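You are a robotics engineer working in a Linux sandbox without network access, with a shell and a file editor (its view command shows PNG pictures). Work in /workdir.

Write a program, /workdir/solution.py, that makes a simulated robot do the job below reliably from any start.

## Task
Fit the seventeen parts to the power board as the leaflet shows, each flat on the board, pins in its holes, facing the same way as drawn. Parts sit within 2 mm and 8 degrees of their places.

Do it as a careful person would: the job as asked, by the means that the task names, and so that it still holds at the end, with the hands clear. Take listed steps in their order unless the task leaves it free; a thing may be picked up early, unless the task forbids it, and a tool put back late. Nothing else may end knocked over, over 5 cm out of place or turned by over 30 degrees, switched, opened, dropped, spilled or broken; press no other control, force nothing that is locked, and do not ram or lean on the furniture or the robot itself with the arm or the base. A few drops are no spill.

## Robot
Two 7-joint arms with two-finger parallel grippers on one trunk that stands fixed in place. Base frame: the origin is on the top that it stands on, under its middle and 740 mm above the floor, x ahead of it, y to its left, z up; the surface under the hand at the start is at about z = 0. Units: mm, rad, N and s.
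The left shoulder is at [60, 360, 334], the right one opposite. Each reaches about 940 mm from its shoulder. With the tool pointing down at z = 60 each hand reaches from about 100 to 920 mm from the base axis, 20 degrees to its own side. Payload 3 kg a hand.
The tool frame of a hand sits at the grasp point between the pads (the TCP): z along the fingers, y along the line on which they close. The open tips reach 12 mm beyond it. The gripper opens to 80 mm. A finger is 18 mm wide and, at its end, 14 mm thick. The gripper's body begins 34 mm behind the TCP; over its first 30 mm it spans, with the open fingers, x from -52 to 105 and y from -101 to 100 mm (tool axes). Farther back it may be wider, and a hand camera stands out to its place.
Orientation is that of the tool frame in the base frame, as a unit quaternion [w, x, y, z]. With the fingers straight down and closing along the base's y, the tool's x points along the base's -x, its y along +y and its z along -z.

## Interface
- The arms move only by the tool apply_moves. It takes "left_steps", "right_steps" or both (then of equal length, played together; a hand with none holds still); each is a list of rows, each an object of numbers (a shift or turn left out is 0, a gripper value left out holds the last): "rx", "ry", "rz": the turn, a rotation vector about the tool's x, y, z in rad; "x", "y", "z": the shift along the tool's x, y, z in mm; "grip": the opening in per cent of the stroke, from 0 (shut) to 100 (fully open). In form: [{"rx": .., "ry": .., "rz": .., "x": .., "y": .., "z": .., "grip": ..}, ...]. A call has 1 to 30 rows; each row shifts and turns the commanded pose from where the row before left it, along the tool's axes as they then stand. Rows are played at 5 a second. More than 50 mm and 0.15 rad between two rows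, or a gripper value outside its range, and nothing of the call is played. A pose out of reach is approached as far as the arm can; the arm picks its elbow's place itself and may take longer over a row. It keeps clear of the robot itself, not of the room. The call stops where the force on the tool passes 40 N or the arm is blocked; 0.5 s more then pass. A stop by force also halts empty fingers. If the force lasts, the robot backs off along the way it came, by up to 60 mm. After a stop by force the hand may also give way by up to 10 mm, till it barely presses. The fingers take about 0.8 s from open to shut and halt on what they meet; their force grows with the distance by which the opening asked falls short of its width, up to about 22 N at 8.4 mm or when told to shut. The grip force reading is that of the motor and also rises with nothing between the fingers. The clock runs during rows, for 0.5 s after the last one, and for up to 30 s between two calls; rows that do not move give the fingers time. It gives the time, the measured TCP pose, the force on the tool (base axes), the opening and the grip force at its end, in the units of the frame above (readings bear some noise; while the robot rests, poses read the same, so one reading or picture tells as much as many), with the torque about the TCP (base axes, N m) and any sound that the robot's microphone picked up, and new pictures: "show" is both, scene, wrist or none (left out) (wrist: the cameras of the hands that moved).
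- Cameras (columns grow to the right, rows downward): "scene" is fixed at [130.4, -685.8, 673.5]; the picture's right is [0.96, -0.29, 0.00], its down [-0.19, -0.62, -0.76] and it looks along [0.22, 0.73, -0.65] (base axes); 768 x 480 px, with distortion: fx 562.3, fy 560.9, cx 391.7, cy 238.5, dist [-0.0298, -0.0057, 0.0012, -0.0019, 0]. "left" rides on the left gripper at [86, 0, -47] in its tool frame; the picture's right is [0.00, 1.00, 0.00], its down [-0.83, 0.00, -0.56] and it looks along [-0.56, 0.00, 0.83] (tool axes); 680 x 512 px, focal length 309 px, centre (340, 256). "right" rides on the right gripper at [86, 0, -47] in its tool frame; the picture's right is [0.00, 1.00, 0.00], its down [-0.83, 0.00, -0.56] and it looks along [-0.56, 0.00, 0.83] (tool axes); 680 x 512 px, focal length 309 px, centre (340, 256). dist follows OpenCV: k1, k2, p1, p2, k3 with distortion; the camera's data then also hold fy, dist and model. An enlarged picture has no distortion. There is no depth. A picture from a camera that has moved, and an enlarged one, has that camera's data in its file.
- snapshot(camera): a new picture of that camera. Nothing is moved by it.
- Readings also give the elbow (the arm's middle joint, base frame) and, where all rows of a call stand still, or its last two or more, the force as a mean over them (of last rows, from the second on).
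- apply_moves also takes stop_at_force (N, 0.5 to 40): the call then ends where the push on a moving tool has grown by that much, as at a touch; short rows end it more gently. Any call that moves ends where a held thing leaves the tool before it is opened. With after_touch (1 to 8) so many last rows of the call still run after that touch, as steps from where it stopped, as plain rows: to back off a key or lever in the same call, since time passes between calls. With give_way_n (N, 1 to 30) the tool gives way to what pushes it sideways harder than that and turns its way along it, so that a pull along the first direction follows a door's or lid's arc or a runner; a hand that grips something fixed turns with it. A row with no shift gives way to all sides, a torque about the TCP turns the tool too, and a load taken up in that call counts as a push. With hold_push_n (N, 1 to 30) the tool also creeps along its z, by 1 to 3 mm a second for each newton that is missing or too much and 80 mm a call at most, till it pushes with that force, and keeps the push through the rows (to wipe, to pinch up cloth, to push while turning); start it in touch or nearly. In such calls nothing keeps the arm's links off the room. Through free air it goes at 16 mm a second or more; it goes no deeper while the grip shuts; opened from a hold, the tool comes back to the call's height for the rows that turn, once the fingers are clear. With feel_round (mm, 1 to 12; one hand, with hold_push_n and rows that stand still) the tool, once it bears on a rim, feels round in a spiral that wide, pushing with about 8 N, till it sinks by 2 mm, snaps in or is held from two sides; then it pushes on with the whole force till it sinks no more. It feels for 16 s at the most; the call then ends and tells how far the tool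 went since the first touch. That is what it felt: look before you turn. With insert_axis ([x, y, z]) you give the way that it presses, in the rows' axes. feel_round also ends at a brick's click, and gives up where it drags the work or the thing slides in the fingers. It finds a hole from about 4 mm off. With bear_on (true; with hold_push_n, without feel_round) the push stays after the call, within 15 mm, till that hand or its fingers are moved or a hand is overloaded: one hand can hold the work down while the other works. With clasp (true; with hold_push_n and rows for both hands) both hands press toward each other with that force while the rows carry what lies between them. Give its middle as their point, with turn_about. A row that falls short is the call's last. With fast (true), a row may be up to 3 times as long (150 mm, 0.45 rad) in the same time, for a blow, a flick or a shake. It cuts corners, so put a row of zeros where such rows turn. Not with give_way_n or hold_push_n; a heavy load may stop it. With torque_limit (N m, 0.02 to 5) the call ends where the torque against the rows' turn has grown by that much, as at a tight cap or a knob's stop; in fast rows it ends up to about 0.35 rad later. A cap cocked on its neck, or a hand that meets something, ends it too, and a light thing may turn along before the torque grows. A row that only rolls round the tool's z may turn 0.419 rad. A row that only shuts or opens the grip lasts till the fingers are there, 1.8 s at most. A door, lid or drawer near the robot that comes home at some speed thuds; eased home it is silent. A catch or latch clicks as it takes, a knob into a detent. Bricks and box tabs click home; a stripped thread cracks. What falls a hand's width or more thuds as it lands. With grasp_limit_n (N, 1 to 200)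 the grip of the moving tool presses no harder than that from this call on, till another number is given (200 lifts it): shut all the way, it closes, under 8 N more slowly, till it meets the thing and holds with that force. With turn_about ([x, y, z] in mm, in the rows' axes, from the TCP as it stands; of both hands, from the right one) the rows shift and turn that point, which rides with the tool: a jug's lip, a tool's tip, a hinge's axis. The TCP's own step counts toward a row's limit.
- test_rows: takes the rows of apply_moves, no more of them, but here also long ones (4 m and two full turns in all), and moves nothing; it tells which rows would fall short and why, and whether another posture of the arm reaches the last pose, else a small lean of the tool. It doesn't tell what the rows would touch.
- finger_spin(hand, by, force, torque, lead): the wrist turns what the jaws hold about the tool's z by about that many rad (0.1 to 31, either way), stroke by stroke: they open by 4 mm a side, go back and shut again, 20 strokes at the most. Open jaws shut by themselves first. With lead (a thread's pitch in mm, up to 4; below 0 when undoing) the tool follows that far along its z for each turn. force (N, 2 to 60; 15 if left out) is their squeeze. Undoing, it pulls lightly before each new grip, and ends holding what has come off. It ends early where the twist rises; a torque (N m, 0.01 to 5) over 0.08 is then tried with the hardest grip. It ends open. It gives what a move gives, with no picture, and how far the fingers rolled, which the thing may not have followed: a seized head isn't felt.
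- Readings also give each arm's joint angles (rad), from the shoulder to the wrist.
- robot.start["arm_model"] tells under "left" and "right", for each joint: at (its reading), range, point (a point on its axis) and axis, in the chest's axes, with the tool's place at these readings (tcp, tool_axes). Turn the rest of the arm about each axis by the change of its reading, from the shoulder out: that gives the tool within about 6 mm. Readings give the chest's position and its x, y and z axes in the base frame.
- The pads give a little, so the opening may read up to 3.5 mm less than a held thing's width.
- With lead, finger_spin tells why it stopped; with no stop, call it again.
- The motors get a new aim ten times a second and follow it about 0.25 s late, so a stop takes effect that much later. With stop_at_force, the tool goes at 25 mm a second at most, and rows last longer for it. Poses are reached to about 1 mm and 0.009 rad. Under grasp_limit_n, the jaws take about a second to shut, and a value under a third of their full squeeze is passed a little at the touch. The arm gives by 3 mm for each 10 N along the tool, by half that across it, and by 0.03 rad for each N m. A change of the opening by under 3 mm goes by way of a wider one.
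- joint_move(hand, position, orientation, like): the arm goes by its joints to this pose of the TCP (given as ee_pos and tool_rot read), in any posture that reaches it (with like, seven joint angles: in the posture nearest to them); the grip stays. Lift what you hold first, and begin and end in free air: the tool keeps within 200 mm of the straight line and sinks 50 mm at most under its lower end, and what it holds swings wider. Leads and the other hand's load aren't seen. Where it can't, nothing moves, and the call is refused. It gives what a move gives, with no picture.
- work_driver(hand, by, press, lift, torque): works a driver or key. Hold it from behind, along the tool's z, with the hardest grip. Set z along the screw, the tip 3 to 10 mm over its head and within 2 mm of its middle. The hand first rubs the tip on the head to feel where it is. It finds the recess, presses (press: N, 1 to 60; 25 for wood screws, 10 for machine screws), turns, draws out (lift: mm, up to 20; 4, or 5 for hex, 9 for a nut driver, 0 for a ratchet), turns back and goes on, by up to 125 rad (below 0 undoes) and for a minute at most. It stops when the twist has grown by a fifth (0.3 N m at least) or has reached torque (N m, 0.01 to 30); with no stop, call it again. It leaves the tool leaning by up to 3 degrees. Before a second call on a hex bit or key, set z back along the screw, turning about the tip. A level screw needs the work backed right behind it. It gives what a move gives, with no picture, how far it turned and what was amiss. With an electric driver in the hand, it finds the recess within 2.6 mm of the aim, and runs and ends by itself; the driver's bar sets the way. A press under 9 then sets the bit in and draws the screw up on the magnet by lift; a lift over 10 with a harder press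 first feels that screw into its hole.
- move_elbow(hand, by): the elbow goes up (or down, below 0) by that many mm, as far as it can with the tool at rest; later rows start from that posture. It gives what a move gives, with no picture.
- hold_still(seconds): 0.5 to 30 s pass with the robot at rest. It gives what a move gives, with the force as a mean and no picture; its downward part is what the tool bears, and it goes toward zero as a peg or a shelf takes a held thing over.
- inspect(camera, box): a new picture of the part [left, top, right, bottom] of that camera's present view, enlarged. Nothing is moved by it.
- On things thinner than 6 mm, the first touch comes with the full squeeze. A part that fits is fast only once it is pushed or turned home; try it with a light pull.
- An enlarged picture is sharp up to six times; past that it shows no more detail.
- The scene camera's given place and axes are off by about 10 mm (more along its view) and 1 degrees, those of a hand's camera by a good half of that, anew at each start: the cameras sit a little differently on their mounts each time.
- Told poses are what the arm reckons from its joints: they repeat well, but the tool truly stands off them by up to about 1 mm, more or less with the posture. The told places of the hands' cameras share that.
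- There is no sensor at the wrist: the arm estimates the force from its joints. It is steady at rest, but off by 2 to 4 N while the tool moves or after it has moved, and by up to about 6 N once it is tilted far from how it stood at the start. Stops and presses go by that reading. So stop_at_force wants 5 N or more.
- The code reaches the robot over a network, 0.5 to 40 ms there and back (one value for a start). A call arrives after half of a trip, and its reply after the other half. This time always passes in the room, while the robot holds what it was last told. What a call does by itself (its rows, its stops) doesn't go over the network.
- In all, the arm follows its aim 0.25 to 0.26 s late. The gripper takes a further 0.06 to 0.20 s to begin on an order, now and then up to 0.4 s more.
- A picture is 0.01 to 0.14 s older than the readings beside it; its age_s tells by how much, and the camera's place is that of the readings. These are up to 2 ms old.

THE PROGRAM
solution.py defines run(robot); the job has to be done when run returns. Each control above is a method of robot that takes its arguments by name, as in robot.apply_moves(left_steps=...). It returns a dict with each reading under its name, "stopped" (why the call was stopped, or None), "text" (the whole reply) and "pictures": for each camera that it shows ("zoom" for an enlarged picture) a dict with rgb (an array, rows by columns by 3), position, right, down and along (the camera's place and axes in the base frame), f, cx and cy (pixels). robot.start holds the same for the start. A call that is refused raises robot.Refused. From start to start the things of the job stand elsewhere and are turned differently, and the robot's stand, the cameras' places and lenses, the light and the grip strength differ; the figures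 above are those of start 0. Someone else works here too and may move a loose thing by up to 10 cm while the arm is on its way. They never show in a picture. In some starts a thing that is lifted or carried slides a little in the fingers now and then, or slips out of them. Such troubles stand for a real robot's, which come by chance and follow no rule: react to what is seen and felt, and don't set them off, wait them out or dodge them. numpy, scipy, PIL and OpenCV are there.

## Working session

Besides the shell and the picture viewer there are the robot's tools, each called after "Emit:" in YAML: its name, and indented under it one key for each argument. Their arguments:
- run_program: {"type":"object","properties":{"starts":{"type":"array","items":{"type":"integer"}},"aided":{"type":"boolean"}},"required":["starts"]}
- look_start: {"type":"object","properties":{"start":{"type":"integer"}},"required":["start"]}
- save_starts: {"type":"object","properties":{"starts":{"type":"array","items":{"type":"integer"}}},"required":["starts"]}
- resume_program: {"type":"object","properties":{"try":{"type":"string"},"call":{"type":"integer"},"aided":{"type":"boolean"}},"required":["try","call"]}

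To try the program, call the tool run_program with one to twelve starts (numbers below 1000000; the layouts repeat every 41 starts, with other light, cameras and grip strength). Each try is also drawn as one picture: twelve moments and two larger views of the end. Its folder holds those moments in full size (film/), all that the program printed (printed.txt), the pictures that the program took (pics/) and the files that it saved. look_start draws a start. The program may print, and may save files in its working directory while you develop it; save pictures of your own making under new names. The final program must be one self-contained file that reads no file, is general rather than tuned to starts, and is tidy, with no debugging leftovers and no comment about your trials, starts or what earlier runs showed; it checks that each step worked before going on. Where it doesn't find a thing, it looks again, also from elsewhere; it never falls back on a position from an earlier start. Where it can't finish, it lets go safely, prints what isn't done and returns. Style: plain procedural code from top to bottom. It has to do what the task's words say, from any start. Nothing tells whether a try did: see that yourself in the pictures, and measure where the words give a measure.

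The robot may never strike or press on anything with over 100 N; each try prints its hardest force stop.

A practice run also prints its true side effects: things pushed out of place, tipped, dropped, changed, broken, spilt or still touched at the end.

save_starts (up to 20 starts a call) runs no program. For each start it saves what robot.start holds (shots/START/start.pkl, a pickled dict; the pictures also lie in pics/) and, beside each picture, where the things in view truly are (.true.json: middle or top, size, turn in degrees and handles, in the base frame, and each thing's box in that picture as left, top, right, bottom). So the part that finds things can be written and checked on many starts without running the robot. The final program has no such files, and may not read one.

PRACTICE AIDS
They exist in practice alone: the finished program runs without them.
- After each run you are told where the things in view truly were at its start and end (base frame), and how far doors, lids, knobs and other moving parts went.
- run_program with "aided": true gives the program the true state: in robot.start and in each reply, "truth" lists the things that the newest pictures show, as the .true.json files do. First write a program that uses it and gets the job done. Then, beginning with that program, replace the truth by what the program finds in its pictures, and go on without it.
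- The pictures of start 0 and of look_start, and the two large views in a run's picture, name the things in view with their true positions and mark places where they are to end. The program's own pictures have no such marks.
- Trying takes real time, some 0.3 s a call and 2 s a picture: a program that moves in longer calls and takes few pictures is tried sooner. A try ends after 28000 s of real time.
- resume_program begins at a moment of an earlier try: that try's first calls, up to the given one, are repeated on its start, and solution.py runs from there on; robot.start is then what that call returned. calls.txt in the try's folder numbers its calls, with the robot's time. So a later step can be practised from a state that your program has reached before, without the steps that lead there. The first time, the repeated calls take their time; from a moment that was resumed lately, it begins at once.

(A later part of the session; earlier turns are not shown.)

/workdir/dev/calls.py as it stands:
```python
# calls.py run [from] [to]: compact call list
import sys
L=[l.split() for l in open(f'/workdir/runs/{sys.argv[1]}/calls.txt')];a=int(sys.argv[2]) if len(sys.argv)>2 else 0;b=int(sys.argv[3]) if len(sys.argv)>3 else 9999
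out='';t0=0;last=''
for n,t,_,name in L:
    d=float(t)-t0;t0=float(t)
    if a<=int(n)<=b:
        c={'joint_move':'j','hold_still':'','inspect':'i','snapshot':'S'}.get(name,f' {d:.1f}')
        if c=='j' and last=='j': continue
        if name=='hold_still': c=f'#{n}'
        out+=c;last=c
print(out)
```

```bash
cd /workdir && sed -n 1,200p solution.py
```

```text
"""Fits the seventeen parts to the power board in the leaflet's order.

The hand cameras find the board, the foam pads, the leaflet and the parts by matching small solid models to the
pictures. A part that does not stand on its pins is first stood up on a foam pad. It is then lined up over its holes
by sight, pressed home and checked. Lengths are in mm, angles in rad, and a pose is a 4 x 4 matrix in the base frame.
"""
import functools
import itertools
from types import SimpleNamespace

import cv2
import numpy as np
from scipy.optimize import least_squares
from scipy.sparse.csgraph import dijkstra
from scipy.spatial import ConvexHull
from scipy.spatial.transform import Rotation

DEGREE = np.pi / 180
HANDS = ("left", "right")
SIDE = {"left": 1, "right": -1}

# The leaflet's steps: the kind of part and its place on the board. A fitted part's axes are those of the board.
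STEPS = [
    [("buzzer", 58, 0), ("white socket", 95, -29), ("red socket", 95, -58)],
    [("terminal block", -92, -52), ("terminal block", -16, -52), ("terminal block", -54, -52)],
    [("relay", -92, -3), ("relay", -54, -3), ("relay", -16, -3)],
    [("choke", 22, -3), ("film capacitor", 22, -48), ("film capacitor", 54, -48)],
    [("transformer", 22, 46), ("can capacitor", 97, 9), ("can capacitor", 75, 49)],
    [("heat sink", -88, 48), ("heat sink", -34, 48)],
]
PLACES = [place for step in STEPS for place in step]
# The places for which each of the two foam pads has holes.
KITS = [
    [("heat sink", -47.1, 52.4), ("heat sink", 4.9, 52.4), ("transformer", 54.8, 50.4), ("relay", -51.2, 0.4),
     ("relay", -9.2, 0.4), ("relay", 32.8, 0.4), *[("terminal block", x, -51.6) for x in (-49.3, -4.3, 40.7)]],
    [("can capacitor", -48.4, 50.4), ("can capacitor", 1.6, 50.4), ("choke", 49.6, 50.4), ("buzzer", 39.6, 0.4),
     ("film capacitor", -50.4, 0.4), ("film capacitor", -10.4, 0.4), ("white socket", -40.3, -51.6),
     ("red socket", 14.7, -51.6)],
]
PINS = {
    "buzzer": [(-5, 0), (5, 0)],
    "white socket": [(-8, 0), (8, 0)],
    "red socket": [(-4, 0), (4, 0)],
    "terminal block": [(-7.5, 0), (7.5, 0)],
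    "relay": [(0, -11), (-3.75, 11), (3.75, 11)],
    "choke": [(-7.5, -5), (7.5, -5), (-7.5, 5), (7.5, 5)],
    "film capacitor": [(0, -11), (0, 11)],
    "transformer": [(-12, -9), (12, -9), (-6, 9), (6, 9)],
    "can capacitor": [(0, -5), (0, 5)],
    "heat sink": [(-12.5, 0), (12.5, 0)],
}
PIN_LENGTH = 4.5
BOARD_TOP = 24.0
FOAM_TOP = 18.0

# What the program knows at present: filled in by run().
cell = SimpleNamespace()


# ---------------------------------------------------------------- geometry

def frame(place=(0, 0, 0), turn=(0, 0, 0)):
    """Poses from places and rotation vectors."""
    place, turn = np.broadcast_arrays(np.asarray(place, float), np.asarray(turn, float))
    poses = np.zeros(place.shape[:-1] + (4, 4))
    poses[..., :3, :3] = Rotation.from_rotvec(turn.reshape(-1, 3).copy()).as_matrix().reshape(place.shape + (3,))
    poses[..., :3, 3] = place
    poses[..., 3, 3] = 1
    return poses


def spin(axis, angles):
    """Turns about the x (0), y (1) or z (2) axis."""
    return frame(turn=np.multiply.outer(angles, np.eye(3)[axis]))


def inverse(poses):
    return np.linalg.inv(poses)


def apply(poses, points):
    """The points, given in the axes of each pose, in the outer axes."""
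    points = np.asarray(points)
    if points.ndim == 1:
        return poses[..., :3, :3] @ points + poses[..., :3, 3]
    return points @ poses[..., :3, :3].swapaxes(-1, -2) + poses[..., None, :3, 3]


def length(vectors):
    return np.linalg.norm(vectors, axis=-1)


def unit(vectors):
    return vectors / np.maximum(length(vectors), 1e-9)[..., None]


def turn_of(pose):
    return Rotation.from_matrix(pose[..., :3, :3]).as_rotvec()


def apart(first, second):
    """The distance and the angle between poses."""
    trace = (first[..., :3, :3] * second[..., :3, :3]).sum((-1, -2))
    return length(first[..., :3, 3] - second[..., :3, 3]), np.arccos(np.clip((trace - 1) / 2, -1, 1))


def grid(*values):
    """Every combination of the given values, one in a row."""
    return np.array(list(itertools.product(*values)), float)


def box(xs, ys, zs, pose=np.eye(4), margin=0.0):
    """A box that spans the given ranges in the axes of the pose and is rounded outward by the margin."""
    spans = np.array([xs, ys, zs], float)
    return pose @ frame(spans.mean(1)), np.abs(spans[:, 1] - spans[:, 0]) / 2, margin


def stacked(boxes):
    return [np.array(column) for column in zip(*boxes)]


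def point_gaps(points, boxes):
    """The distance from each point to each box."""
    poses, halves, margins = stacked(boxes)
    into = inverse(poses)
    beyond = [np.maximum(np.abs(points @ into[:, axis, :3].T + into[:, axis, 3]) - halves[:, axis], 0)
              for axis in range(3)]
    return np.sqrt(sum(np.square(beyond))) - margins


def box_gaps(poses, riders, boxes, far=30.0):
    """For each pose, the least gap between the boxes that ride with it and each of the fixed boxes."""
    own, own_halves, own_margins = stacked(riders)
    fixed, halves, margins = stacked(boxes)
    moved = poses[:, None] @ own
    rough = point_gaps(moved[..., :3, 3].reshape(-1, 3), boxes).reshape(len(poses), len(riders), len(boxes))
    at, rider, other = np.nonzero(rough - (length(own_halves) + own_margins)[:, None] < far)
    relative = inverse(fixed)[other] @ moved[at, rider]
    spans = halves[other] + np.einsum("nij,nj->ni", np.abs(relative[:, :3, :3]), own_halves[rider])
    near = (np.abs(relative[:, :3, 3]) - spans).max(1) - margins[other] - own_margins[rider] < far
    at, rider, other, relative = at[near], rider[near], other[near], relative[near]
    turned = relative[:, :3, :3].swapaxes(1, 2)
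    plain = np.broadcast_to(np.eye(3), turned.shape)
    crossed = unit(np.cross(plain[:, :, None], turned[:, None]).reshape(-1, 9, 3) + 1e-7)
    nearest = centres = relative[:, :3, 3]
    for _ in range(3):
        facing = np.clip(nearest, -halves[other], halves[other])
        inside = np.clip(np.einsum("nij,nj->ni", turned, facing - centres), -own_halves[rider], own_halves[rider])
        nearest = centres + np.einsum("nji,nj->ni", turned, inside)
    axes = np.concatenate([plain, turned, crossed, unit(nearest - facing + 1e-7)[:, None]], 1)
    spans = np.abs(axes) @ halves[other, :, None] + np.abs(axes @ relative[:, :3, :3]) @ own_halves[rider, :, None]
    parted = (np.abs(axes @ relative[:, :3, 3:]) - spans).max((1, 2), initial=-np.inf)
    gaps = np.full((len(poses), len(boxes)), far)
    np.minimum.at(gaps, (at, other), parted - margins[other] - own_margins[rider])
    return gaps


# ---------------------------------------------------------------- the arms

# For each joint, its place in the axes of the link before it and the axis that it turns about.
CHAIN = [((0, 0, 0), 2), ((0, 0, 0), 1), ((0, 0, 316), 2), ((82.5, 0, 0), 1), ((-82.5, 0, 384), 2), ((0, 0, 0), 1),
         ((-88, 0, 207.1), 2)]
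JOINT_LOW = np.array([-2.862, -1.728, -2.862, 0.105, -2.862, -0.576, -3.648])
JOINT_HIGH = np.array([2.862, 1.728, 2.862, 3.037, 2.862, 3.124, 2.077])
PARKED = np.array([-0.7, -0.6, 0.0, 2.1, 0.0, 1.64, -0.7])
SWIVELS = np.radians(np.arange(-180, 180, 3))
# Balls round the right arm, whose mirror image the left one is: the link, the place in its axes and the radius.
ARM_BALLS = np.array([(2, 0, 0, -45, 68), (3, 0, 55, 0, 62), (3, 0, -55, 0, 62), (3, -60, 0, 60, 75),
                      (4, 0, 0, -260, 62), (4, 0, 0, -190, 65), (4, 0, 60, -120, 50), (4, 0, 85, -55, 45),
                      (4, 0, 75, 0, 58), (4, 0, 0, 0, 58), (5, -88, 0, -25, 56), (5, -88, 0, 35, 50)], float)
FINGERS_DOWN = np.diag([-1.0, 1.0, -1.0, 1.0])
CAMERA_MOUNT = frame((86, 0, -48), Rotation.from_euler("xyz", (-34.2, 0, 90), degrees=True).as_rotvec())
FULL_OPENING = 80.0
PAD_HALF_WIDTH, PAD_BACK, PAD_TIP = 9.0, -7.0, 12.0


def joint_senses(hand):
    return np.array([-SIDE[hand] if axis == 2 else 1 for _, axis in CHAIN])


def links(hand, joints):
    """The poses of the seven links; the last one is the tool's."""
    angles = np.asarray(joints, float) * joint_senses(hand)
    pose, poses = frame((60, 360 * SIDE[hand], 334)), []
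    for index, (place, axis) in enumerate(CHAIN):
        one, two = (axis + 1) % 3, (axis + 2) % 3
        step = np.zeros(angles.shape[:-1] + (4, 4))
        step[..., one, one] = step[..., two, two] = np.cos(angles[..., index])
        step[..., two, one] = np.sin(angles[..., index])
        step[..., one, two] = -step[..., two, one]
        step[..., axis, axis] = step[..., 3, 3] = 1
        step[..., :3, 3] = place
        pose = pose @ step
        poses.append(pose)
    return np.stack(poses, -3)


def joint_room(joints):
    return np.minimum(joints - JOINT_LOW, JOINT_HIGH - joints)
```

```bash
cd /workdir && python3 dev/calls.py 047_start691 | fold -w 200; echo; python3 dev/calls.py 047_start681 | fold -w 200; ls runs/047_start691 runs/047_start691/pics | head -40; ls runs/047_start691/pics | wc -l; ls pics | head; ls start0/pics
```

```text
 1.8 0.7 1.7 1.3j#7Sj#10Sj#13ij#16ij#19ij#22ij#27ij#30ij#33ij#36ij#39Sj#42ij#45ij#48ij#51ij#54ij#57ij#62ij#65ij#68ij#71ij#74ij#77ij#80ij#83ij#86ij#91ij#94ij#97ij#100ij#103ij#108ij#111ij#114ij#117ij#12
0i 2.5j#125i 1.0 1.5 1.1 1.0 0.9ij#138Si 2.0 2.8i 1.7 0.7 2.1 1.5ij#150ij#153ij#157i 1.8j#162i 1.0 1.6 0.9 0.9 0.9ij#172 0.9 1.8 6.7 1.6j#178ij#181ij#185i 1.6j#192i 1.0 1.5 1.1 0.9 1.0ij#209Si 1.9 2.3
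i 1.3 0.7 2.4 1.5ij#221ij#224i 2.2j#228i 1.0 1.6 0.9 1.1 0.9ij#242 0.9 1.6 2.3 1.3j#248ij#251ij#254i 2.5j#259i 1.0 1.6 0.9 0.9 0.9ij#274Si 1.9 2.3i 2.6 0.7 1.1 1.3 0.8 2.3 1.3ij#289ij#292ij#295ij#298i
j#302ij#305i 2.3j#312iS 1.0 1.5 1.1 1.0 0.9iij#324 0.9 1.6 2.3 1.5j#334ij#337ij#340i 2.2j#344i 1.2 1.5 1.1 0.9 1.0ij#357Si 2.0 2.7i 1.7 0.7 0.9 1.4 0.7 2.5 1.6ij#374ij#378i 1.9j#383i 1.1 1.5 0.9 0.9 1
.0ij 0.7j#395ij#398ij#401ij#404i 2.1j#408i 1.0 1.5 1.1 1.0 1.1ij#426 1.1 1.5 2.4 1.5j#435ij#438ij#441i 1.8j#447i 1.0 1.5 1.0 0.9 0.9ij#463Si 1.9 1.9 8.0i 1.5 0.8 6.7 1.3ij#478ij#481ij#484i 2.3j#488i 1
.0 1.5 0.9 0.9 1.1ij#499 0.9 1.6 2.3 1.3j#505ij#508ij#511i 3.0j#516i 1.0 1.6 0.9 0.9 0.9ij#535Si 1.9 2.3i 2.5 1.7i 1.1j#546i 1.0 1.6 1.1 1.1 1.0ij#562Si 1.9 2.6i 1.5 0.8 2.3 1.3ij#574ij#577ij#580ij#58
6ij#590i 1.6j#595i 1.0 1.5 1.1 1.2 0.9ij#608Si 1.9 2.3i 1.3 0.7 2.3 1.6ij#622ij#625ij#628i 1.7j#633i 1.0 1.5 1.2 0.9 1.0ij#647Si 1.9 2.3i 1.3 0.7 3.0 1.6ij#662ij#665ij#668i 2.5j#672i 1.0 1.5 1.1 1.0 1
.1ij#681 1.0 1.5 2.1 1.5j#687ij#690ij#693i 1.7j#698i 1.0 1.5 1.1 0.9 0.9ij#717Si 1.9 2.6i 2.4 0.7 0.9 1.8 0.7 2.1 1.4ij#732ij#735ij#738ij#744ij#747ij#750i 2.7j#755i 1.0 1.5 1.2 0.9 0.9ij#770Si 2.0 2.3
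i 1.5 0.7 1.7 1.6ij#782ij#785ij#788ij#791i 1.7j#795i 1.1 1.5 1.1 0.9 1.0ij#805Si 1.9 2.5 6.3i 2.4 0.7 1.1 1.4 0.7 1.9 1.3ij#821ij#824i 2.2j#828i 1.0 1.6 0.9 0.9 0.9ij#840 0.9 1.5 2.4 1.5j#846ij#849ij#
852i 1.3j#857i 1.0 1.5 1.1 1.0 0.9ij#870Si 1.9 2.3i 2.4 0.7 0.9 1.3 0.8 2.3 1.5ij#885ij#888ij#891ij#894ij#897ij#900i 2.3j#904i 1.0 1.5 1.1 1.0 0.9ij#916Si 2.0 2.3i 1.3 0.7 2.4 1.5ij#928ij#931ij#934i 2
.6j#938i 1.0 1.5 1.1 0.9 0.9ij#951Si 2.3 1.8 16.9 1.3i 3.0 1.5 16.9 1.3i 2.9 1.5 16.9 1.3 0.9j#970ij#973ij#976ij#979i 3.9j#983i 1.0 1.5 1.3 0.9 1.3j#991ij#994ij#1000ij#1003i 3.7j#1007i 1.0 1.6 1.1 4.5
 1.4j#1015ij#1018ij#1022ij#1026ij#1031i 3.5j#1038i 1.0 1.5 1.1 0.9 1.0ij#1050 0.9 1.6 2.3 1.5j#1056ij#1059ij#1062i 2.5j#1067i 1.0 1.5 1.0 0.9 0.9ij#1082Si 2.4 2.3i 3.6 1.5i 1.1j#1097i 1.0 1.5 1.1 0.9 
1.0ij#1110Si 2.4 2.4i 2.3 0.7 2.1 1.4ij#1125ij#1128ij#1132ij#1135i 5.2j#1139i 1.0 1.5 1.1 1.0 0.9ij#1151 0.9 1.5 2.2 1.5j#1159ij#1162ij#1165ij#1168ij#1171i 3.3j#1176i 1.0 1.6 1.1 0.9 0.9ij#1190Si 2.5 
2.5i 3.2 0.7 0.9 1.3 0.8 2.3 1.5ij#1206ij#1209ij#1212ij#1215ij#1218ij#1221ij#1224ij#1227ij#1231ij#1235ij#1238i 2.6j#1245i 1.0 1.5 1.0 0.9 0.9ij#1260Si 1.8 2.3i 1.8 0.7 0.9 1.4 0.7 1.5 1.5ij#1275ij#127
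8ij#1281ij#1284ij#1287ij#1292ij#1295ij#1299ij#1302i 3.7j#1307i 1.0 1.5 0.9 0.9 1.0ij#1317Si 2.1 2.3i 2.5 0.7 1.4 1.8 0.7 2.1 1.3ij#1336ij#1341i 2.6j#1346i 1.0 1.5 1.6 1.1 1.0ij#1356 0.9 1.6 1.9 1.5j#1
362ij#1365ij#1368ij#1371ij#1374i 3.4j#1379i 1.1 1.5 1.4 0.9 0.9ij#1395Si 2.0 2.3i 2.6 0.7 0.9 1.3 0.7 2.3 1.5ij#1410ij#1413ij#1416ij#1419ij#1422ij#1425ij

 1.8 1.5 1.8 1.3j#7Sj#10Sj#13ij#16ij#19ij#22ij#27ij#30ij#33ij#36ij#39Sj#42ij#45ij#48ij#51ij#54ij#57ij#62ij#65ij#68ij#71ij#74ij#77ij#80ij#83ij#86ij#91ij#94ij#97ij#100ij#103ij#108ij#111ij#114ij#117i 2.7
j#122i 1.0 1.5 1.1 1.0 0.9ij#133 0.9 1.5 2.6 1.3j#139ij#142i 1.6j#147i 1.0 1.6 0.9 1.0 0.9ij#161Si 2.0 2.3i 1.5 0.7 2.4 1.3ij#176ij#179ij#182i 2.5j#186i 1.1 1.5 1.1 1.0 0.9ij#197Si 1.9 2.3i 2.4 0.7 0.
9 1.4 0.7 2.5 1.5ij#212ij#215i 2.0j#219i 1.0 1.5 1.2 0.9 0.9ij#234Si 1.9 2.3i 1.7 0.8 0.9 1.3 0.8 6.7 1.5ij#249ij#252ij#255ij#258ij#261ij#265i 2.2j#271i 1.0 1.5 1.0 0.9 1.0ij#281 0.9 1.5 2.4 1.5j#287i
j#290ij#293i 2.1j#297i 1.0 1.6 1.1 0.9 1.0ij#309Si 1.9 2.4i 1.9 0.7 1.0 1.3 0.7 2.4 1.5ij#327ij#330i 2.0j#334i 1.0 1.6 0.9 1.0 0.9ij#345 1.0 1.5 2.4 1.5j#354ij#357ij#360i 2.6j#365i 1.0 1.6 0.9 1.0 0.9
ij#376Si 1.9 2.6i 2.6 1.3i 1.1j#388i 1.1 1.5 1.1 1.0 0.9ij#403Si 2.0 2.5i 1.5 0.8 2.1 1.6ij#415ij#418ij#421i 2.3j#426i 1.0 1.5 1.2 0.9 1.0ij#437 1.0 1.5 2.1 1.6j#446ij#449ij#452i 2.1j#457i 1.1 1.5 1.1
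 1.0 0.9ij#471Si 1.8 2.4i 2.8 0.7 1.0 1.3 0.7 2.4 1.3ij#486ij#489ij#492ij#495ij#498ij#501i 2.1j#505i 1.1 1.5 1.1 1.0 0.9ij#516Si 1.9 2.4i 1.3 0.8 2.3 1.5ij#528ij#531i 1.5j#535i 1.0 1.5 1.1 1.0 0.9ij#5
48Si 1.9 2.4i 1.5 0.7 2.3 1.5ij#563ij#567i 1.9j#572i 1.0 1.6 1.6 1.0 0.9ij#587Si 1.9 2.4i 1.3 0.8 2.1 1.6ij#599ij#602ij#605ij#608ij#611ij#614ij#618i 2.1j#622i 1.0 1.5 1.0 0.9 1.0ij#633Si 2.0 2.3i 1.4 
0.7 2.4 1.5ij#648ij#651i 1.8j#655i 1.0 1.6 0.9 1.0 0.9ij#668 0.9 1.6 2.1 1.5j#674ij#677ij#680i 1.6j#684i 1.0 1.6 1.1 1.0 0.9ij#698Si 1.9 2.7i 2.4 0.7 1.1 1.7 0.7 2.2 1.5ij#715ij#718ij#722i 1.7j#728i 1
.0 1.6 0.9 0.9 1.0ij#739 0.9 1.5 2.8 1.3j#748ij#751ij#754i 2.0j#758i 1.1 1.5 1.1 1.0 0.9ij#774Si 1.9 1.8 7.0i 1.4 0.8 2.3 1.4ij#787ij#790ij#793ij#796ij#800i 2.1j#805i 1.1 1.5 1.2 0.9 0.9ij#816Si 2.1 2
.3i 1.4 0.7 2.4 1.5ij#833ij#836ij#839ij#842i 3.6j#847i 1.0 1.5 1.4 0.9 0.9ij#861Si 2.5 2.3i 2.3 0.7 2.0 1.5ij#878ij#882i 3.1j#887i 1.1 1.5 1.0 0.9 1.1ij#898 0.9 1.5 2.4 1.5j#904ij#907ij#910i 2.5j#916i
 1.0 1.5 1.0 0.9 1.0ij#929Si 2.4 2.4i 1.9 0.8 2.2 1.6ij#941ij#944ij#947ij#950ij#953ij#956i 3.3j#961iS 1.0 1.5 1.7 0.9 0.9Sij#975Si 2.0 2.7i 2.5 0.7 1.1 1.4 0.7 2.6 1.5ij#990ij#993ij#996ij#999i 3.4j#10
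04i 1.0 1.5 1.7 0.9 1.2ij#1014 0.9 1.6 2.1 1.6j#1020ij#1023ij#1026i 3.5j#1032i 1.1 1.5 1.1 1.0 1.1ij#1048Si 2.0 2.3i 3.0 0.7 1.2 1.3 0.7 2.3 1.3ij#1063ij#1066ij#1069ij#1072ij#1075ij#1078ij
runs/047_start691:
calls.txt
film
film.png
pics
printed.txt
solution.py

runs/047_start691/pics:
000_left.json
000_left.png
000_right.json
000_right.png
000_scene.json
000_scene.png
009_right.json
009_right.png
013_right.json
013_right.png
016_zoom.json
016_zoom.png
020_zoom.json
020_zoom.png
023_zoom.json
023_zoom.png
027_zoom.json
027_zoom.png
033_zoom.json
033_zoom.png
037_zoom.json
037_zoom.png
040_zoom.json
040_zoom.png
044_zoom.json
044_zoom.png
047_left.json
047_left.png
051_zoom.json
051_zoom.png
054_zoom.json
644
000_left.json
000_left.png
000_right.json
000_right.png
000_scene.json
000_scene.png
```

```bash
cd /workdir && grep -n "^def \|^# ---" solution.py | cut -c1-120; grep -n -i "film\|symmetr\|half_turn\|half turn" solution.py
```

```text
60:# ---------------------------------------------------------------- geometry
62:def frame(place=(0, 0, 0), turn=(0, 0, 0)):
72:def spin(axis, angles):
77:def inverse(poses):
81:def apply(poses, points):
89:def length(vectors):
93:def unit(vectors):
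97:def turn_of(pose):
101:def apart(first, second):
107:def grid(*values):
112:def box(xs, ys, zs, pose=np.eye(4), margin=0.0):
118:def stacked(boxes):
122:def point_gaps(points, boxes):
131:def box_gaps(poses, riders, boxes, far=30.0):
158:# ---------------------------------------------------------------- the arms
177:def joint_senses(hand):
181:def links(hand, joints):
198:def joint_room(joints):
202:def in_range(joints):
207:def solve_near(hand, goals, joints):
220:def solve_all(hand, goals):
246:def finger_boxes(opening, width=None):
258:def hand_boxes(opening, width=None):
267:def arm_gaps(hand, joints, boxes):
274:def furniture():
287:def all_but(*exempt):
291:def obstacles(*exempt):
297:def postures(hand, goals, boxes, before=None):
324:# ---------------------------------------------------------------- moving
326:def tool(hand):
332:def joints_of(hand):
336:def width_of(hand):
340:def settle(hand, goal):
348:def rows_between(start, goal, step):
358:def slide(hand, goal, step=35.0, **options):
364:def set_grip(hand, *openings):
370:def ease_open(hand, opening):
375:def clearances(hand, joints):
384:def is_clear(hand, start, end, slack=0.0):
393:def low_way(hand, end):
411:def shortest_way(hand, nodes):
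431:def explore(hand, ends):
448:def find_way(hand, end):
462:def swing_to(hand, end):
481:def travel(hand, end):
493:def park(hand):
497:def go(hand, end):
505:def draw_back(hand):
514:# ---------------------------------------------------------------- what the things look like
516:def holes_for(places):
520:def block(paint, xs, ys, zs):
525:def drum(paint, rings, centre=(0, 0), angles=np.arange(0, 360, 15)):
531:def ring_piece(paint, first, last, half_depth, half_width):
538:def cushion(paint, width, depth, zs, rim):
611:def sphere_points(count):
620:def build_model(kind):
652:def in_sight(model, points, eye):
661:def outline(model, eye):
669:def sketch(model, eye, count):
684:# ---------------------------------------------------------------- pictures
686:def camera_of(picture):
690:def pixels(picture, points):
696:def rays(picture, places):
702:def on_level(picture, places, height):
708:def take_picture(hand, point=None, span=0.0):
722:def backdrop(view, things):
751:def paint_misses(colours, shade):
763:def slopes(colours, blur):
771:def edge_field(colours):
780:def prepare(picture, things, point=None, reach=50.0, grain=0.4, lenient=False):
814:# ---------------------------------------------------------------- matching models to pictures
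816:def agreement(kind, poses, views, level, model=None):
846:def spots_of(view, points):
857:def map_ground():
872:def ground_at(points, layer=0):
877:def lowered(kind, poses):
888:def nudged(kind, poses, changes):
895:def levelled(kind, pose):
902:def mismatch(kind, poses, pose):
913:def quality_of(kind, pose, views):
917:def lead_of(kind, poses, scores):
922:def best_of(kind, poses, views):
926:def best_few(kind, poses, scores, count, distance, angle):
936:def climb(kind, poses, views, level, spread, rounds, resting=True):
949:def search(kind, seeds, views, spread, resting=True):
958:def polish(kind, pose, views, slack=(3, 3, 3, 0.2, 0.2, 0.2), reaches=(3, 2, 1.5, 1, 1)):
990:def quarter_turns(kind):
996:def view_merits(kind, pose, views):
1002:def rolled_can(pose, views, trust=0.0):
1020:def fit_part(kind, views, point, reach=10.0, guess=None):
1055:# ---------------------------------------------------------------- looking
1057:def hands_for(point):
1065:def look(hand, point, span, distance, judge, target=None):
1089:def fresh_view(point, pictures, height, gap):
1100:def hole_matches(picture, plate, shift, reach):
1114:def peak(match):
1122:def find_holes(picture, plate, reach):
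1135:def calibrate(hand, guess):
1175:def fit_holes(picture, plate, slack):
1187:def fit_fixture(kind, views, about, xs, ys, yaws):
1196:def is_over(pad, points, margin=0.0):
1200:def find_pad(hand, pad):
1218:def find_pads_near(hand, point):
1224:def wide_picture(hand, y):
1238:def fit_board(pictures):
1244:def fit_surroundings(pictures, board):
1256:def set_up(y):
1277:def look_over(point, span=250, height=75 * DEGREE):
1290:# ---------------------------------------------------------------- finding the parts
1299:def middle_of(part):
1303:def in_work_area(point):
1308:def hints(picture):
1329:def views_of(point, pictures, things, reach=45.0, grain=0.5):
1340:def gap_to(point, things):
1345:def missing(kind):
1349:def times_refuted(part):
1353:def fin_ends_quality(sink, views):
1360:def spot_parts(pictures, least):
1386:def survey():
1400:def look_again(point, sure=True):
1411:def seat_of(hand, place):
1416:def open_places():
1420:def place_of(hand, part):
1431:def examine(hand, part):
1452:# ---------------------------------------------------------------- planning a move of a part
1454:def faces(axis, xs, ys, zs):
1461:def outer_faces(kind, axis):
1479:def moves_left(up):
1484:def board_targets(hand, place):
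1491:def way_out(pose):
1496:def raised(pose, height):
1500:def crowding(poses, opening, width, boxes):
1508:def tries_at(part):
1512:def setback_costs(poses):
1520:def onward_costs(kind, stands, place, boxes):
1536:def foam_targets(part, place, boxes):
1554:def pad_under(part):
1560:def is_stuck(part):
1567:def pried(part, pose, width):
1583:def ways_to_hold(part, cants):
1618:def holds_of(part, way, boxes):
1648:def leaned(kind, grasps, leans):
1656:def leans_for(kind, grasp):
1668:def end_in_holes(hand, part, way, boxes, targets):
1692:def rests_for(part, grasp):
1709:def release_poses(kind, grasps, tilt):
1719:def end_on_foam(hand, part, way, boxes, rest):
1731:def find_spot(hand, part, plan, boxes):
1759:def in_reach(hand, plan, boxes):
1766:def best_plan(hand, part, place, ways, boxes):
1791:def is_by_foot(part):
1795:def plan_move(hand, part, place):
1811:def drag_shifts(part, boxes):
1823:def plan_drag(hand, part):
1843:def plan_end(hand, place):
1852:# ---------------------------------------------------------------- handling the parts
1854:def touch_down(hand, goal, step=5.0):
1860:def hover(hand, goal, part, before):
1866:def widest_opening(pose, span, boxes):
1875:def glance(hand, part, pose):
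1881:def holes_seen(hand, pad):
1886:def lift_out(hand, pad, holes):
1900:def held_view(hand):
1907:def find_skew(hand, turn):
1915:def pick_up(hand, part, plan):
1951:def still_holds(hand):
1964:def held_pose(kind, before, view, down):
1986:def measure_hold(hand):
1999:def let_go(hand):
2008:def abandon(hand):
2014:def set_down(hand, plan):
2027:def feel_for_holes(hand):
2036:def pins_are_in(hand, seat, depth, play):
2044:def insert(hand, plan):
2079:def press_home(hand, plan, seat):
2091:def is_seated(kind, seat, views):
2101:def stand_in_holes(hand, plan, place):
2119:def deliver(hand, place):
2131:def drag(part):
2149:def move_part(part, place):
2169:# ---------------------------------------------------------------- the job
2171:def fill(place):
2192:def clear_arm_feet():
2199:def check_board(side):
2213:def complete(places, sides):
2224:def run(robot):
27:    [("choke", 22, -3), ("film capacitor", 22, -48), ("film capacitor", 54, -48)],
37:     ("film capacitor", -50.4, 0.4), ("film capacitor", -10.4, 0.4), ("white socket", -40.3, -51.6),
47:    "film capacitor": [(0, -11), (0, 11)],
562:    "film capacitor": [block("yellow", 11.3, 25.8, (0, 20.9))],
903:    """The distance of the middles and the angle between poses, where a half turn that changes nothing doesn't count."""
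1293:MARKS = {"yellow": (0.3, ["film capacitor", "transformer"]), "blue": (0.25, ["can capacitor"]),
1485:    """The seats at a place on the board: two for a part that looks the same after a half turn."""
```

```bash
cd /workdir && sed -n 514,612p solution.py; sed -n 900,912p solution.py; sed -n 1224,1290p solution.py; sed -n 1484,1490p solution.py
```

```text
# ---------------------------------------------------------------- what the things look like

def holes_for(places):
    return np.array([(x + dx, y + dy, 0.0) for kind, x, y in places for dx, dy in PINS[kind]]).reshape(-1, 3)


def block(paint, xs, ys, zs):
    """A box-shaped solid; a single number stands for a width about the middle."""
    return paint, grid(*[(-span / 2, span / 2) if np.isscalar(span) else span for span in (xs, ys, zs)])


def drum(paint, rings, centre=(0, 0), angles=np.arange(0, 360, 15)):
    """An upright round solid through rings given as radius and height."""
    return paint, np.array([(centre[0] + radius * np.cos(angle), centre[1] + radius * np.sin(angle), height)
                            for radius, height in rings for angle in np.radians(angles)])


def ring_piece(paint, first, last, half_depth, half_width):
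    """The piece of the choke's upright ring between two angles from its top."""
    section = drum(paint, [(1, 0)], angles=np.arange(0, 360, 30))[1] * (half_depth, half_width, 0) + (7.6, 0, 0)
    ends = frame((0, 0, 14.25)) @ spin(1, np.radians([first - 90, last - 90]))
    return paint, apply(ends, section).reshape(-1, 3)


def cushion(paint, width, depth, zs, rim):
    """A box-shaped solid with its edges taken off."""
    inner = (width - 2 * rim, depth - 2 * rim, (zs[0] + rim, zs[1] - rim))
    spans = [(width, *inner[1:]), (inner[0], depth, inner[2]), (*inner[:2], zs)]
    return paint, np.vstack([block(paint, *span)[1] for span in spans])


LEAFLET_LEAN = spin(1, 31 * DEGREE)
LEAFLET_DRAWINGS = [(90, 190, 202, 247), (-22, 67, 197, 250), (-202, -122, 205, 242), (70, 157, 97, 137),
                    (-42, 67, 105, 157), (-155, -75, 100, 137), (70, 157, 8, 32), (-45, 45, 32, 70),
                    (-186, -85, 18, 79)]
SOLIDS = {
    "buzzer": [drum("black", [(8.5, 0), (8.5, 11.9)]), drum("any", [(1.6, 10), (1.6, 11.95)])],
    "white socket": [block("ivory", 22, 9.8, (0, 12.8)), block("dim ivory", 20.2, 8, (11, 12.85))],
    "red socket": [block("red", 14, 9.8, (0, 12.8)), block("dim red", 12.2, 8, (11, 12.85))],
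    "terminal block": [block("green", 22.8, 12.9, (0, 17))]
    + [block("black", (x - 2.3, x + 2.3), (-6.5, -4), (2.9, 9.4)) for x in (-7.5, 0, 7.5)]
    + [drum("metal", [(2.7, 15), (2.7, 17.05)], (x, 0), np.arange(0, 360, 30)) for x in (-7.5, 0, 7.5)],
    "relay": [block("black", 15.5, 28.7, (0, 16.8)), block("white", 15.2, (9.6, 14.1), (15, 16.85)),
              block("print", 13, (-11, 7), (15, 16.85))],
    "choke": [block("cream", 22, 15.8, (0, 2.7))]
    + [ring_piece("enamel", first, first + 32, 2.8, 2.8) for first in (-32, 0, 148, 180)]
    + [ring_piece("copper", side + first, side + first + 31, 4.0, 6.5)
       for side in (0, 180) for first in (31, 60, 89, 118)],
    "film capacitor": [block("yellow", 11.3, 25.8, (0, 20.9))],
    "transformer": [block("black", 30.9, 23.7, (0, 6.6)), block("black", 34.7, 11.9, (6.6, 31.4)),
                    cushion("yellow", 22.3, 25.4, (9, 28.3), 1.2), drum("dot", [(2.3, 25), (2.3, 28.4)], (-6, 10.2))],
    "can capacitor": [drum("blue", [(10.2, 0), (11, 1.1), (11, 30.6), (10, 32)]),
                      drum("metal", [(8.7, 30), (8.7, 32.05)]),
                      drum("stripe", [(11.08, 4.9), (11.08, 30.7), (10.1, 32.1), (6.4, 4.9), (6.4, 32.1)],
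                           angles=np.linspace(-119, -61, 5))],
    "heat sink": [block("metal", 34, 2.8, (0, 37.8)), block("black", 10, (-5.5, 0), (6, 15))]
    + [block("metal", (x - 0.65, x + 0.65), 13.7, (0, 37.8)) for x in (-16.9, -12.75, -8.6, 8.6, 12.75, 16.9)],
    "board": [block("black", 280, 156, (-24, -8)), block("board", 236, 144, (-12, 0))],
    "pad": [block("metal", 166, 159, (-18, -8)), block("foam", 160, 153, (-13, 0))],
    "leaflet": [(paint, apply(LEAFLET_LEAN, corners)) for paint, corners in [block("paper", (0, 1), 424, (3, 305))]
                + [block("drawing", (-0.2, 0.5), span[:2], span[2:]) for span in LEAFLET_DRAWINGS]],
}
TELLING_PAINTS = {"pin": 2.5, "dot": 3.0, "white": 2.0, "stripe": 2.0}
ROUND_KINDS = ("buzzer", "can capacitor")
POLAR_KINDS = ("terminal block", "relay", "transformer", "can capacitor", "heat sink")
SIZES = {kind: np.ptp(np.vstack([corners for _, corners in SOLIDS[kind]]), axis=0) for kind in SOLIDS}
MIDDLES = {kind: np.array([0, 0, SIZES[kind][2] / 2 * (kind in PINS)]) for kind in SOLIDS}

# Boxes that the hands keep out of, in each thing's own axes.
BOUNDS = {kind: [(frame(MIDDLES[kind]), SIZES[kind] / 2, 0.0)] for kind in PINS}
BOUNDS["board"] = [box((-140, 140), (-78, 78), (-24, -8)), box((-125, 125), (-72, 72), (-12, 0))]
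BOUNDS["board"] += [box((side * 108, side * 125), (-72, 72), (0, 2)) for side in (1, -1)]
BOUNDS["board"] += [box((x - 2.5, x + 2.5), (y - 2.5, y + 2.5), (-8, -4.2), margin=2.5)
                    for x, y in grid((-132, 132), (-68, 68))]
BOUNDS["pad"] = [box((-83, 83), (-79.5, 79.5), (-18, -8)), box((-80, 80), (-76.5, 76.5), (-18, 0))]
BOUNDS["leaflet"] = [box((0, 3), (-212, 212), (0, 305), LEAFLET_LEAN), box((0, 190), (-212, 212), (0, 2))]

# For each paint: the hue and how far it strays (degrees), then the ranges of saturation and of brightness.
PAINTS = {
    "any": (0, 180, 0.0, 1.0, 0.0, 99.0), "pin": (0, 180, 0.0, 1.0, 0.0, 99.0),
    "table": (0, 180, 0.0, 0.07, 0.62, 1.2), "foam": (352, 12, 0.2, 0.48, 0.6, 2.5),
    "board": (152, 12, 0.3, 1.0, 0.5, 1.6), "paper": (0, 180, 0.0, 0.25, 0.8, 3.0),
    "drawing": (140, 25, 0.22, 1.0, 0.15, 2.0), "metal": (0, 180, 0.0, 0.25, 0.1, 9.0),
    "black": (0, 180, 0.0, 0.3, 0.0, 0.85), "print": (0, 180, 0.0, 0.25, 0.0, 9.0),
    "white": (0, 180, 0.0, 0.2, 1.15, 9.0), "ivory": (42, 36, 0.11, 0.22, 0.8, 9.0),
    "cream": (35, 22, 0.14, 0.35, 0.45, 9.0), "red": (3, 10, 0.55, 1.0, 0.5, 9.0),
    "dot": (3, 10, 0.55, 1.0, 0.5, 9.0), "green": (116, 20, 0.34, 1.0, 0.4, 9.0),
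    "yellow": (44, 8, 0.48, 1.0, 0.5, 9.0), "blue": (224, 14, 0.36, 1.0, 0.3, 9.0),
    "dim ivory": (42, 60, 0.06, 0.35, 0.2, 9.0), "dim red": (3, 12, 0.5, 1.0, 0.05, 1.4),
    "copper": (22, 13, 0.4, 1.0, 0.12, 9.0), "enamel": (132, 25, 0.28, 1.0, 0.12, 9.0),
    "stripe": (0, 180, 0.0, 0.2, 0.8, 9.0),
}
PAINT_NAMES = list(PAINTS)
PAINT_WORTH = np.float32([{"any": 0, "pin": 0, "metal": 0.15, "print": 0.5}.get(name, 1) for name in PAINTS])
GROUND_BRIGHTNESS = {"table": 1.0, "foam": 1.75, "board": 0.95}


def sphere_points(count):
    """Directions spread evenly over the sphere."""


def mismatch(kind, poses, pose):
    """The distance of the middles and the angle between poses, where a half turn that changes nothing doesn't count."""
    first, second = poses @ frame(MIDDLES[kind]), pose @ frame(MIDDLES[kind])
    distance, angle = apart(first, second)
    if kind == "buzzer":
        angle = np.arccos(np.clip(first[..., :3, 2] @ second[:3, 2], -1, 1))
    elif kind not in POLAR_KINDS:
        angle = np.minimum(angle, apart(first, second @ spin(2, np.pi))[1])
    return distance, angle


def wide_picture(hand, y):
    """A picture of the whole table from high up; it also gives the colour cast of the hand's camera."""
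    joints, effort = postures(hand, (frame((330, y, 400)) @ FINGERS_DOWN @ spin(1, 14 * DEGREE))[None], obstacles())
    if np.isfinite(effort[0]):
        go(hand, joints[0])
    picture = take_picture(hand)
    colours = cv2.blur(picture.rgb[:330, 120:560].astype(np.float32), (5, 5))[::3, ::3].reshape(-1, 3) + 1
    usual = np.median(colours, 0)
    for _ in range(4):
        usual = np.median(colours[np.argsort(length(np.log(colours / usual)))[:len(colours) // 3]], 0)
    cell.tints[hand] = usual
    return picture


def fit_board(pictures):
    views = [prepare(picture, []) for picture in pictures]
    return fit_fixture("board", views, frame((0, 0, BOARD_TOP)), range(140, 520, 20), range(-660, 661, 20),
                       range(-120, -59, 12))


def fit_surroundings(pictures, board):
    """Finds the foam pad on each side of the board and the leaflet behind it."""
    views = [prepare(picture, [board]) for picture in pictures]
    under, level = frame([(*board.pose[:2, 3], height) for height in (0, FOAM_TOP)])
    aside = np.arange(200, 381, 20)
    things = [fit_fixture("pad", views, level, range(-120, 121, 20), ys, range(-126, -53, 12))
              for ys in (aside, -aside)]
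    things.append(fit_fixture("leaflet", views, under, range(90, 260, 15), range(-160, 161, 20), range(-24, 25, 6)))
    cell.fixtures = [board] + things
    map_ground()


def set_up(y):
    """Finds the board, the pads and the leaflet from a first look at y, and calibrates; tells whether that worked."""
    cell.fixtures, cell.wall, cell.unknown = [], 610, [box((150, 700), (-1200, 1200), (0, 290))]
    cell.mounts = dict.fromkeys(HANDS, CAMERA_MOUNT)
    for hand in HANDS:
        draw_back(hand)
    pictures = [wide_picture("right", y)]
    board = fit_board(pictures)
    pictures.append(wide_picture("right", np.clip(board.pose[1, 3] - 130, -630, 0)))
    fit_surroundings(pictures, fit_board(pictures))
    board = cell.fixtures[0]
    cell.wall = board.pose[0, 3] + 395
    cell.unknown = [box((150, 900), (board.pose[1, 3] + 610, 1500), (0, 200))]
    if not calibrate("right", board.pose) or not calibrate("left", cell.boards["right"].pose):
        return False
    pictures.append(wide_picture("left", np.clip(board.pose[1, 3] + 130, -120, 60)))
    board.pose = frame((cell.boards["left"].pose - cell.boards["right"].pose)[:3, 3] / 2) @ cell.boards["right"].pose
    fit_surroundings(pictures, board)
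    return True


def look_over(point, span=250, height=75 * DEGREE):
    """Two steep pictures of the table round a point, from one hand."""
    for hand in hands_for(point):
        pictures = []
        for _ in range(2):
            fresh = fresh_view(point, pictures, height, 32 * DEGREE)
            picture = look(hand, point, span, 300, lambda goals, toward: fresh(goals, toward) + 2 * goals[:, 0, 1] ** 2)
            pictures += [picture] * (picture is not None)
        if pictures:
            return pictures
    return []


# ---------------------------------------------------------------- finding the parts
def board_targets(hand, place):
    """The seats at a place on the board: two for a part that looks the same after a half turn."""
    board = SimpleNamespace(kind="board", pose=cell.boards[hand].pose, holes=holes_for(open_places()))
    return [SimpleNamespace(plate=board, seat=seat_of(hand, place) @ turn, cost=0.0)
            for turn in spin(2, [0.0] if place[0] in POLAR_KINDS else [0, np.pi])]
```

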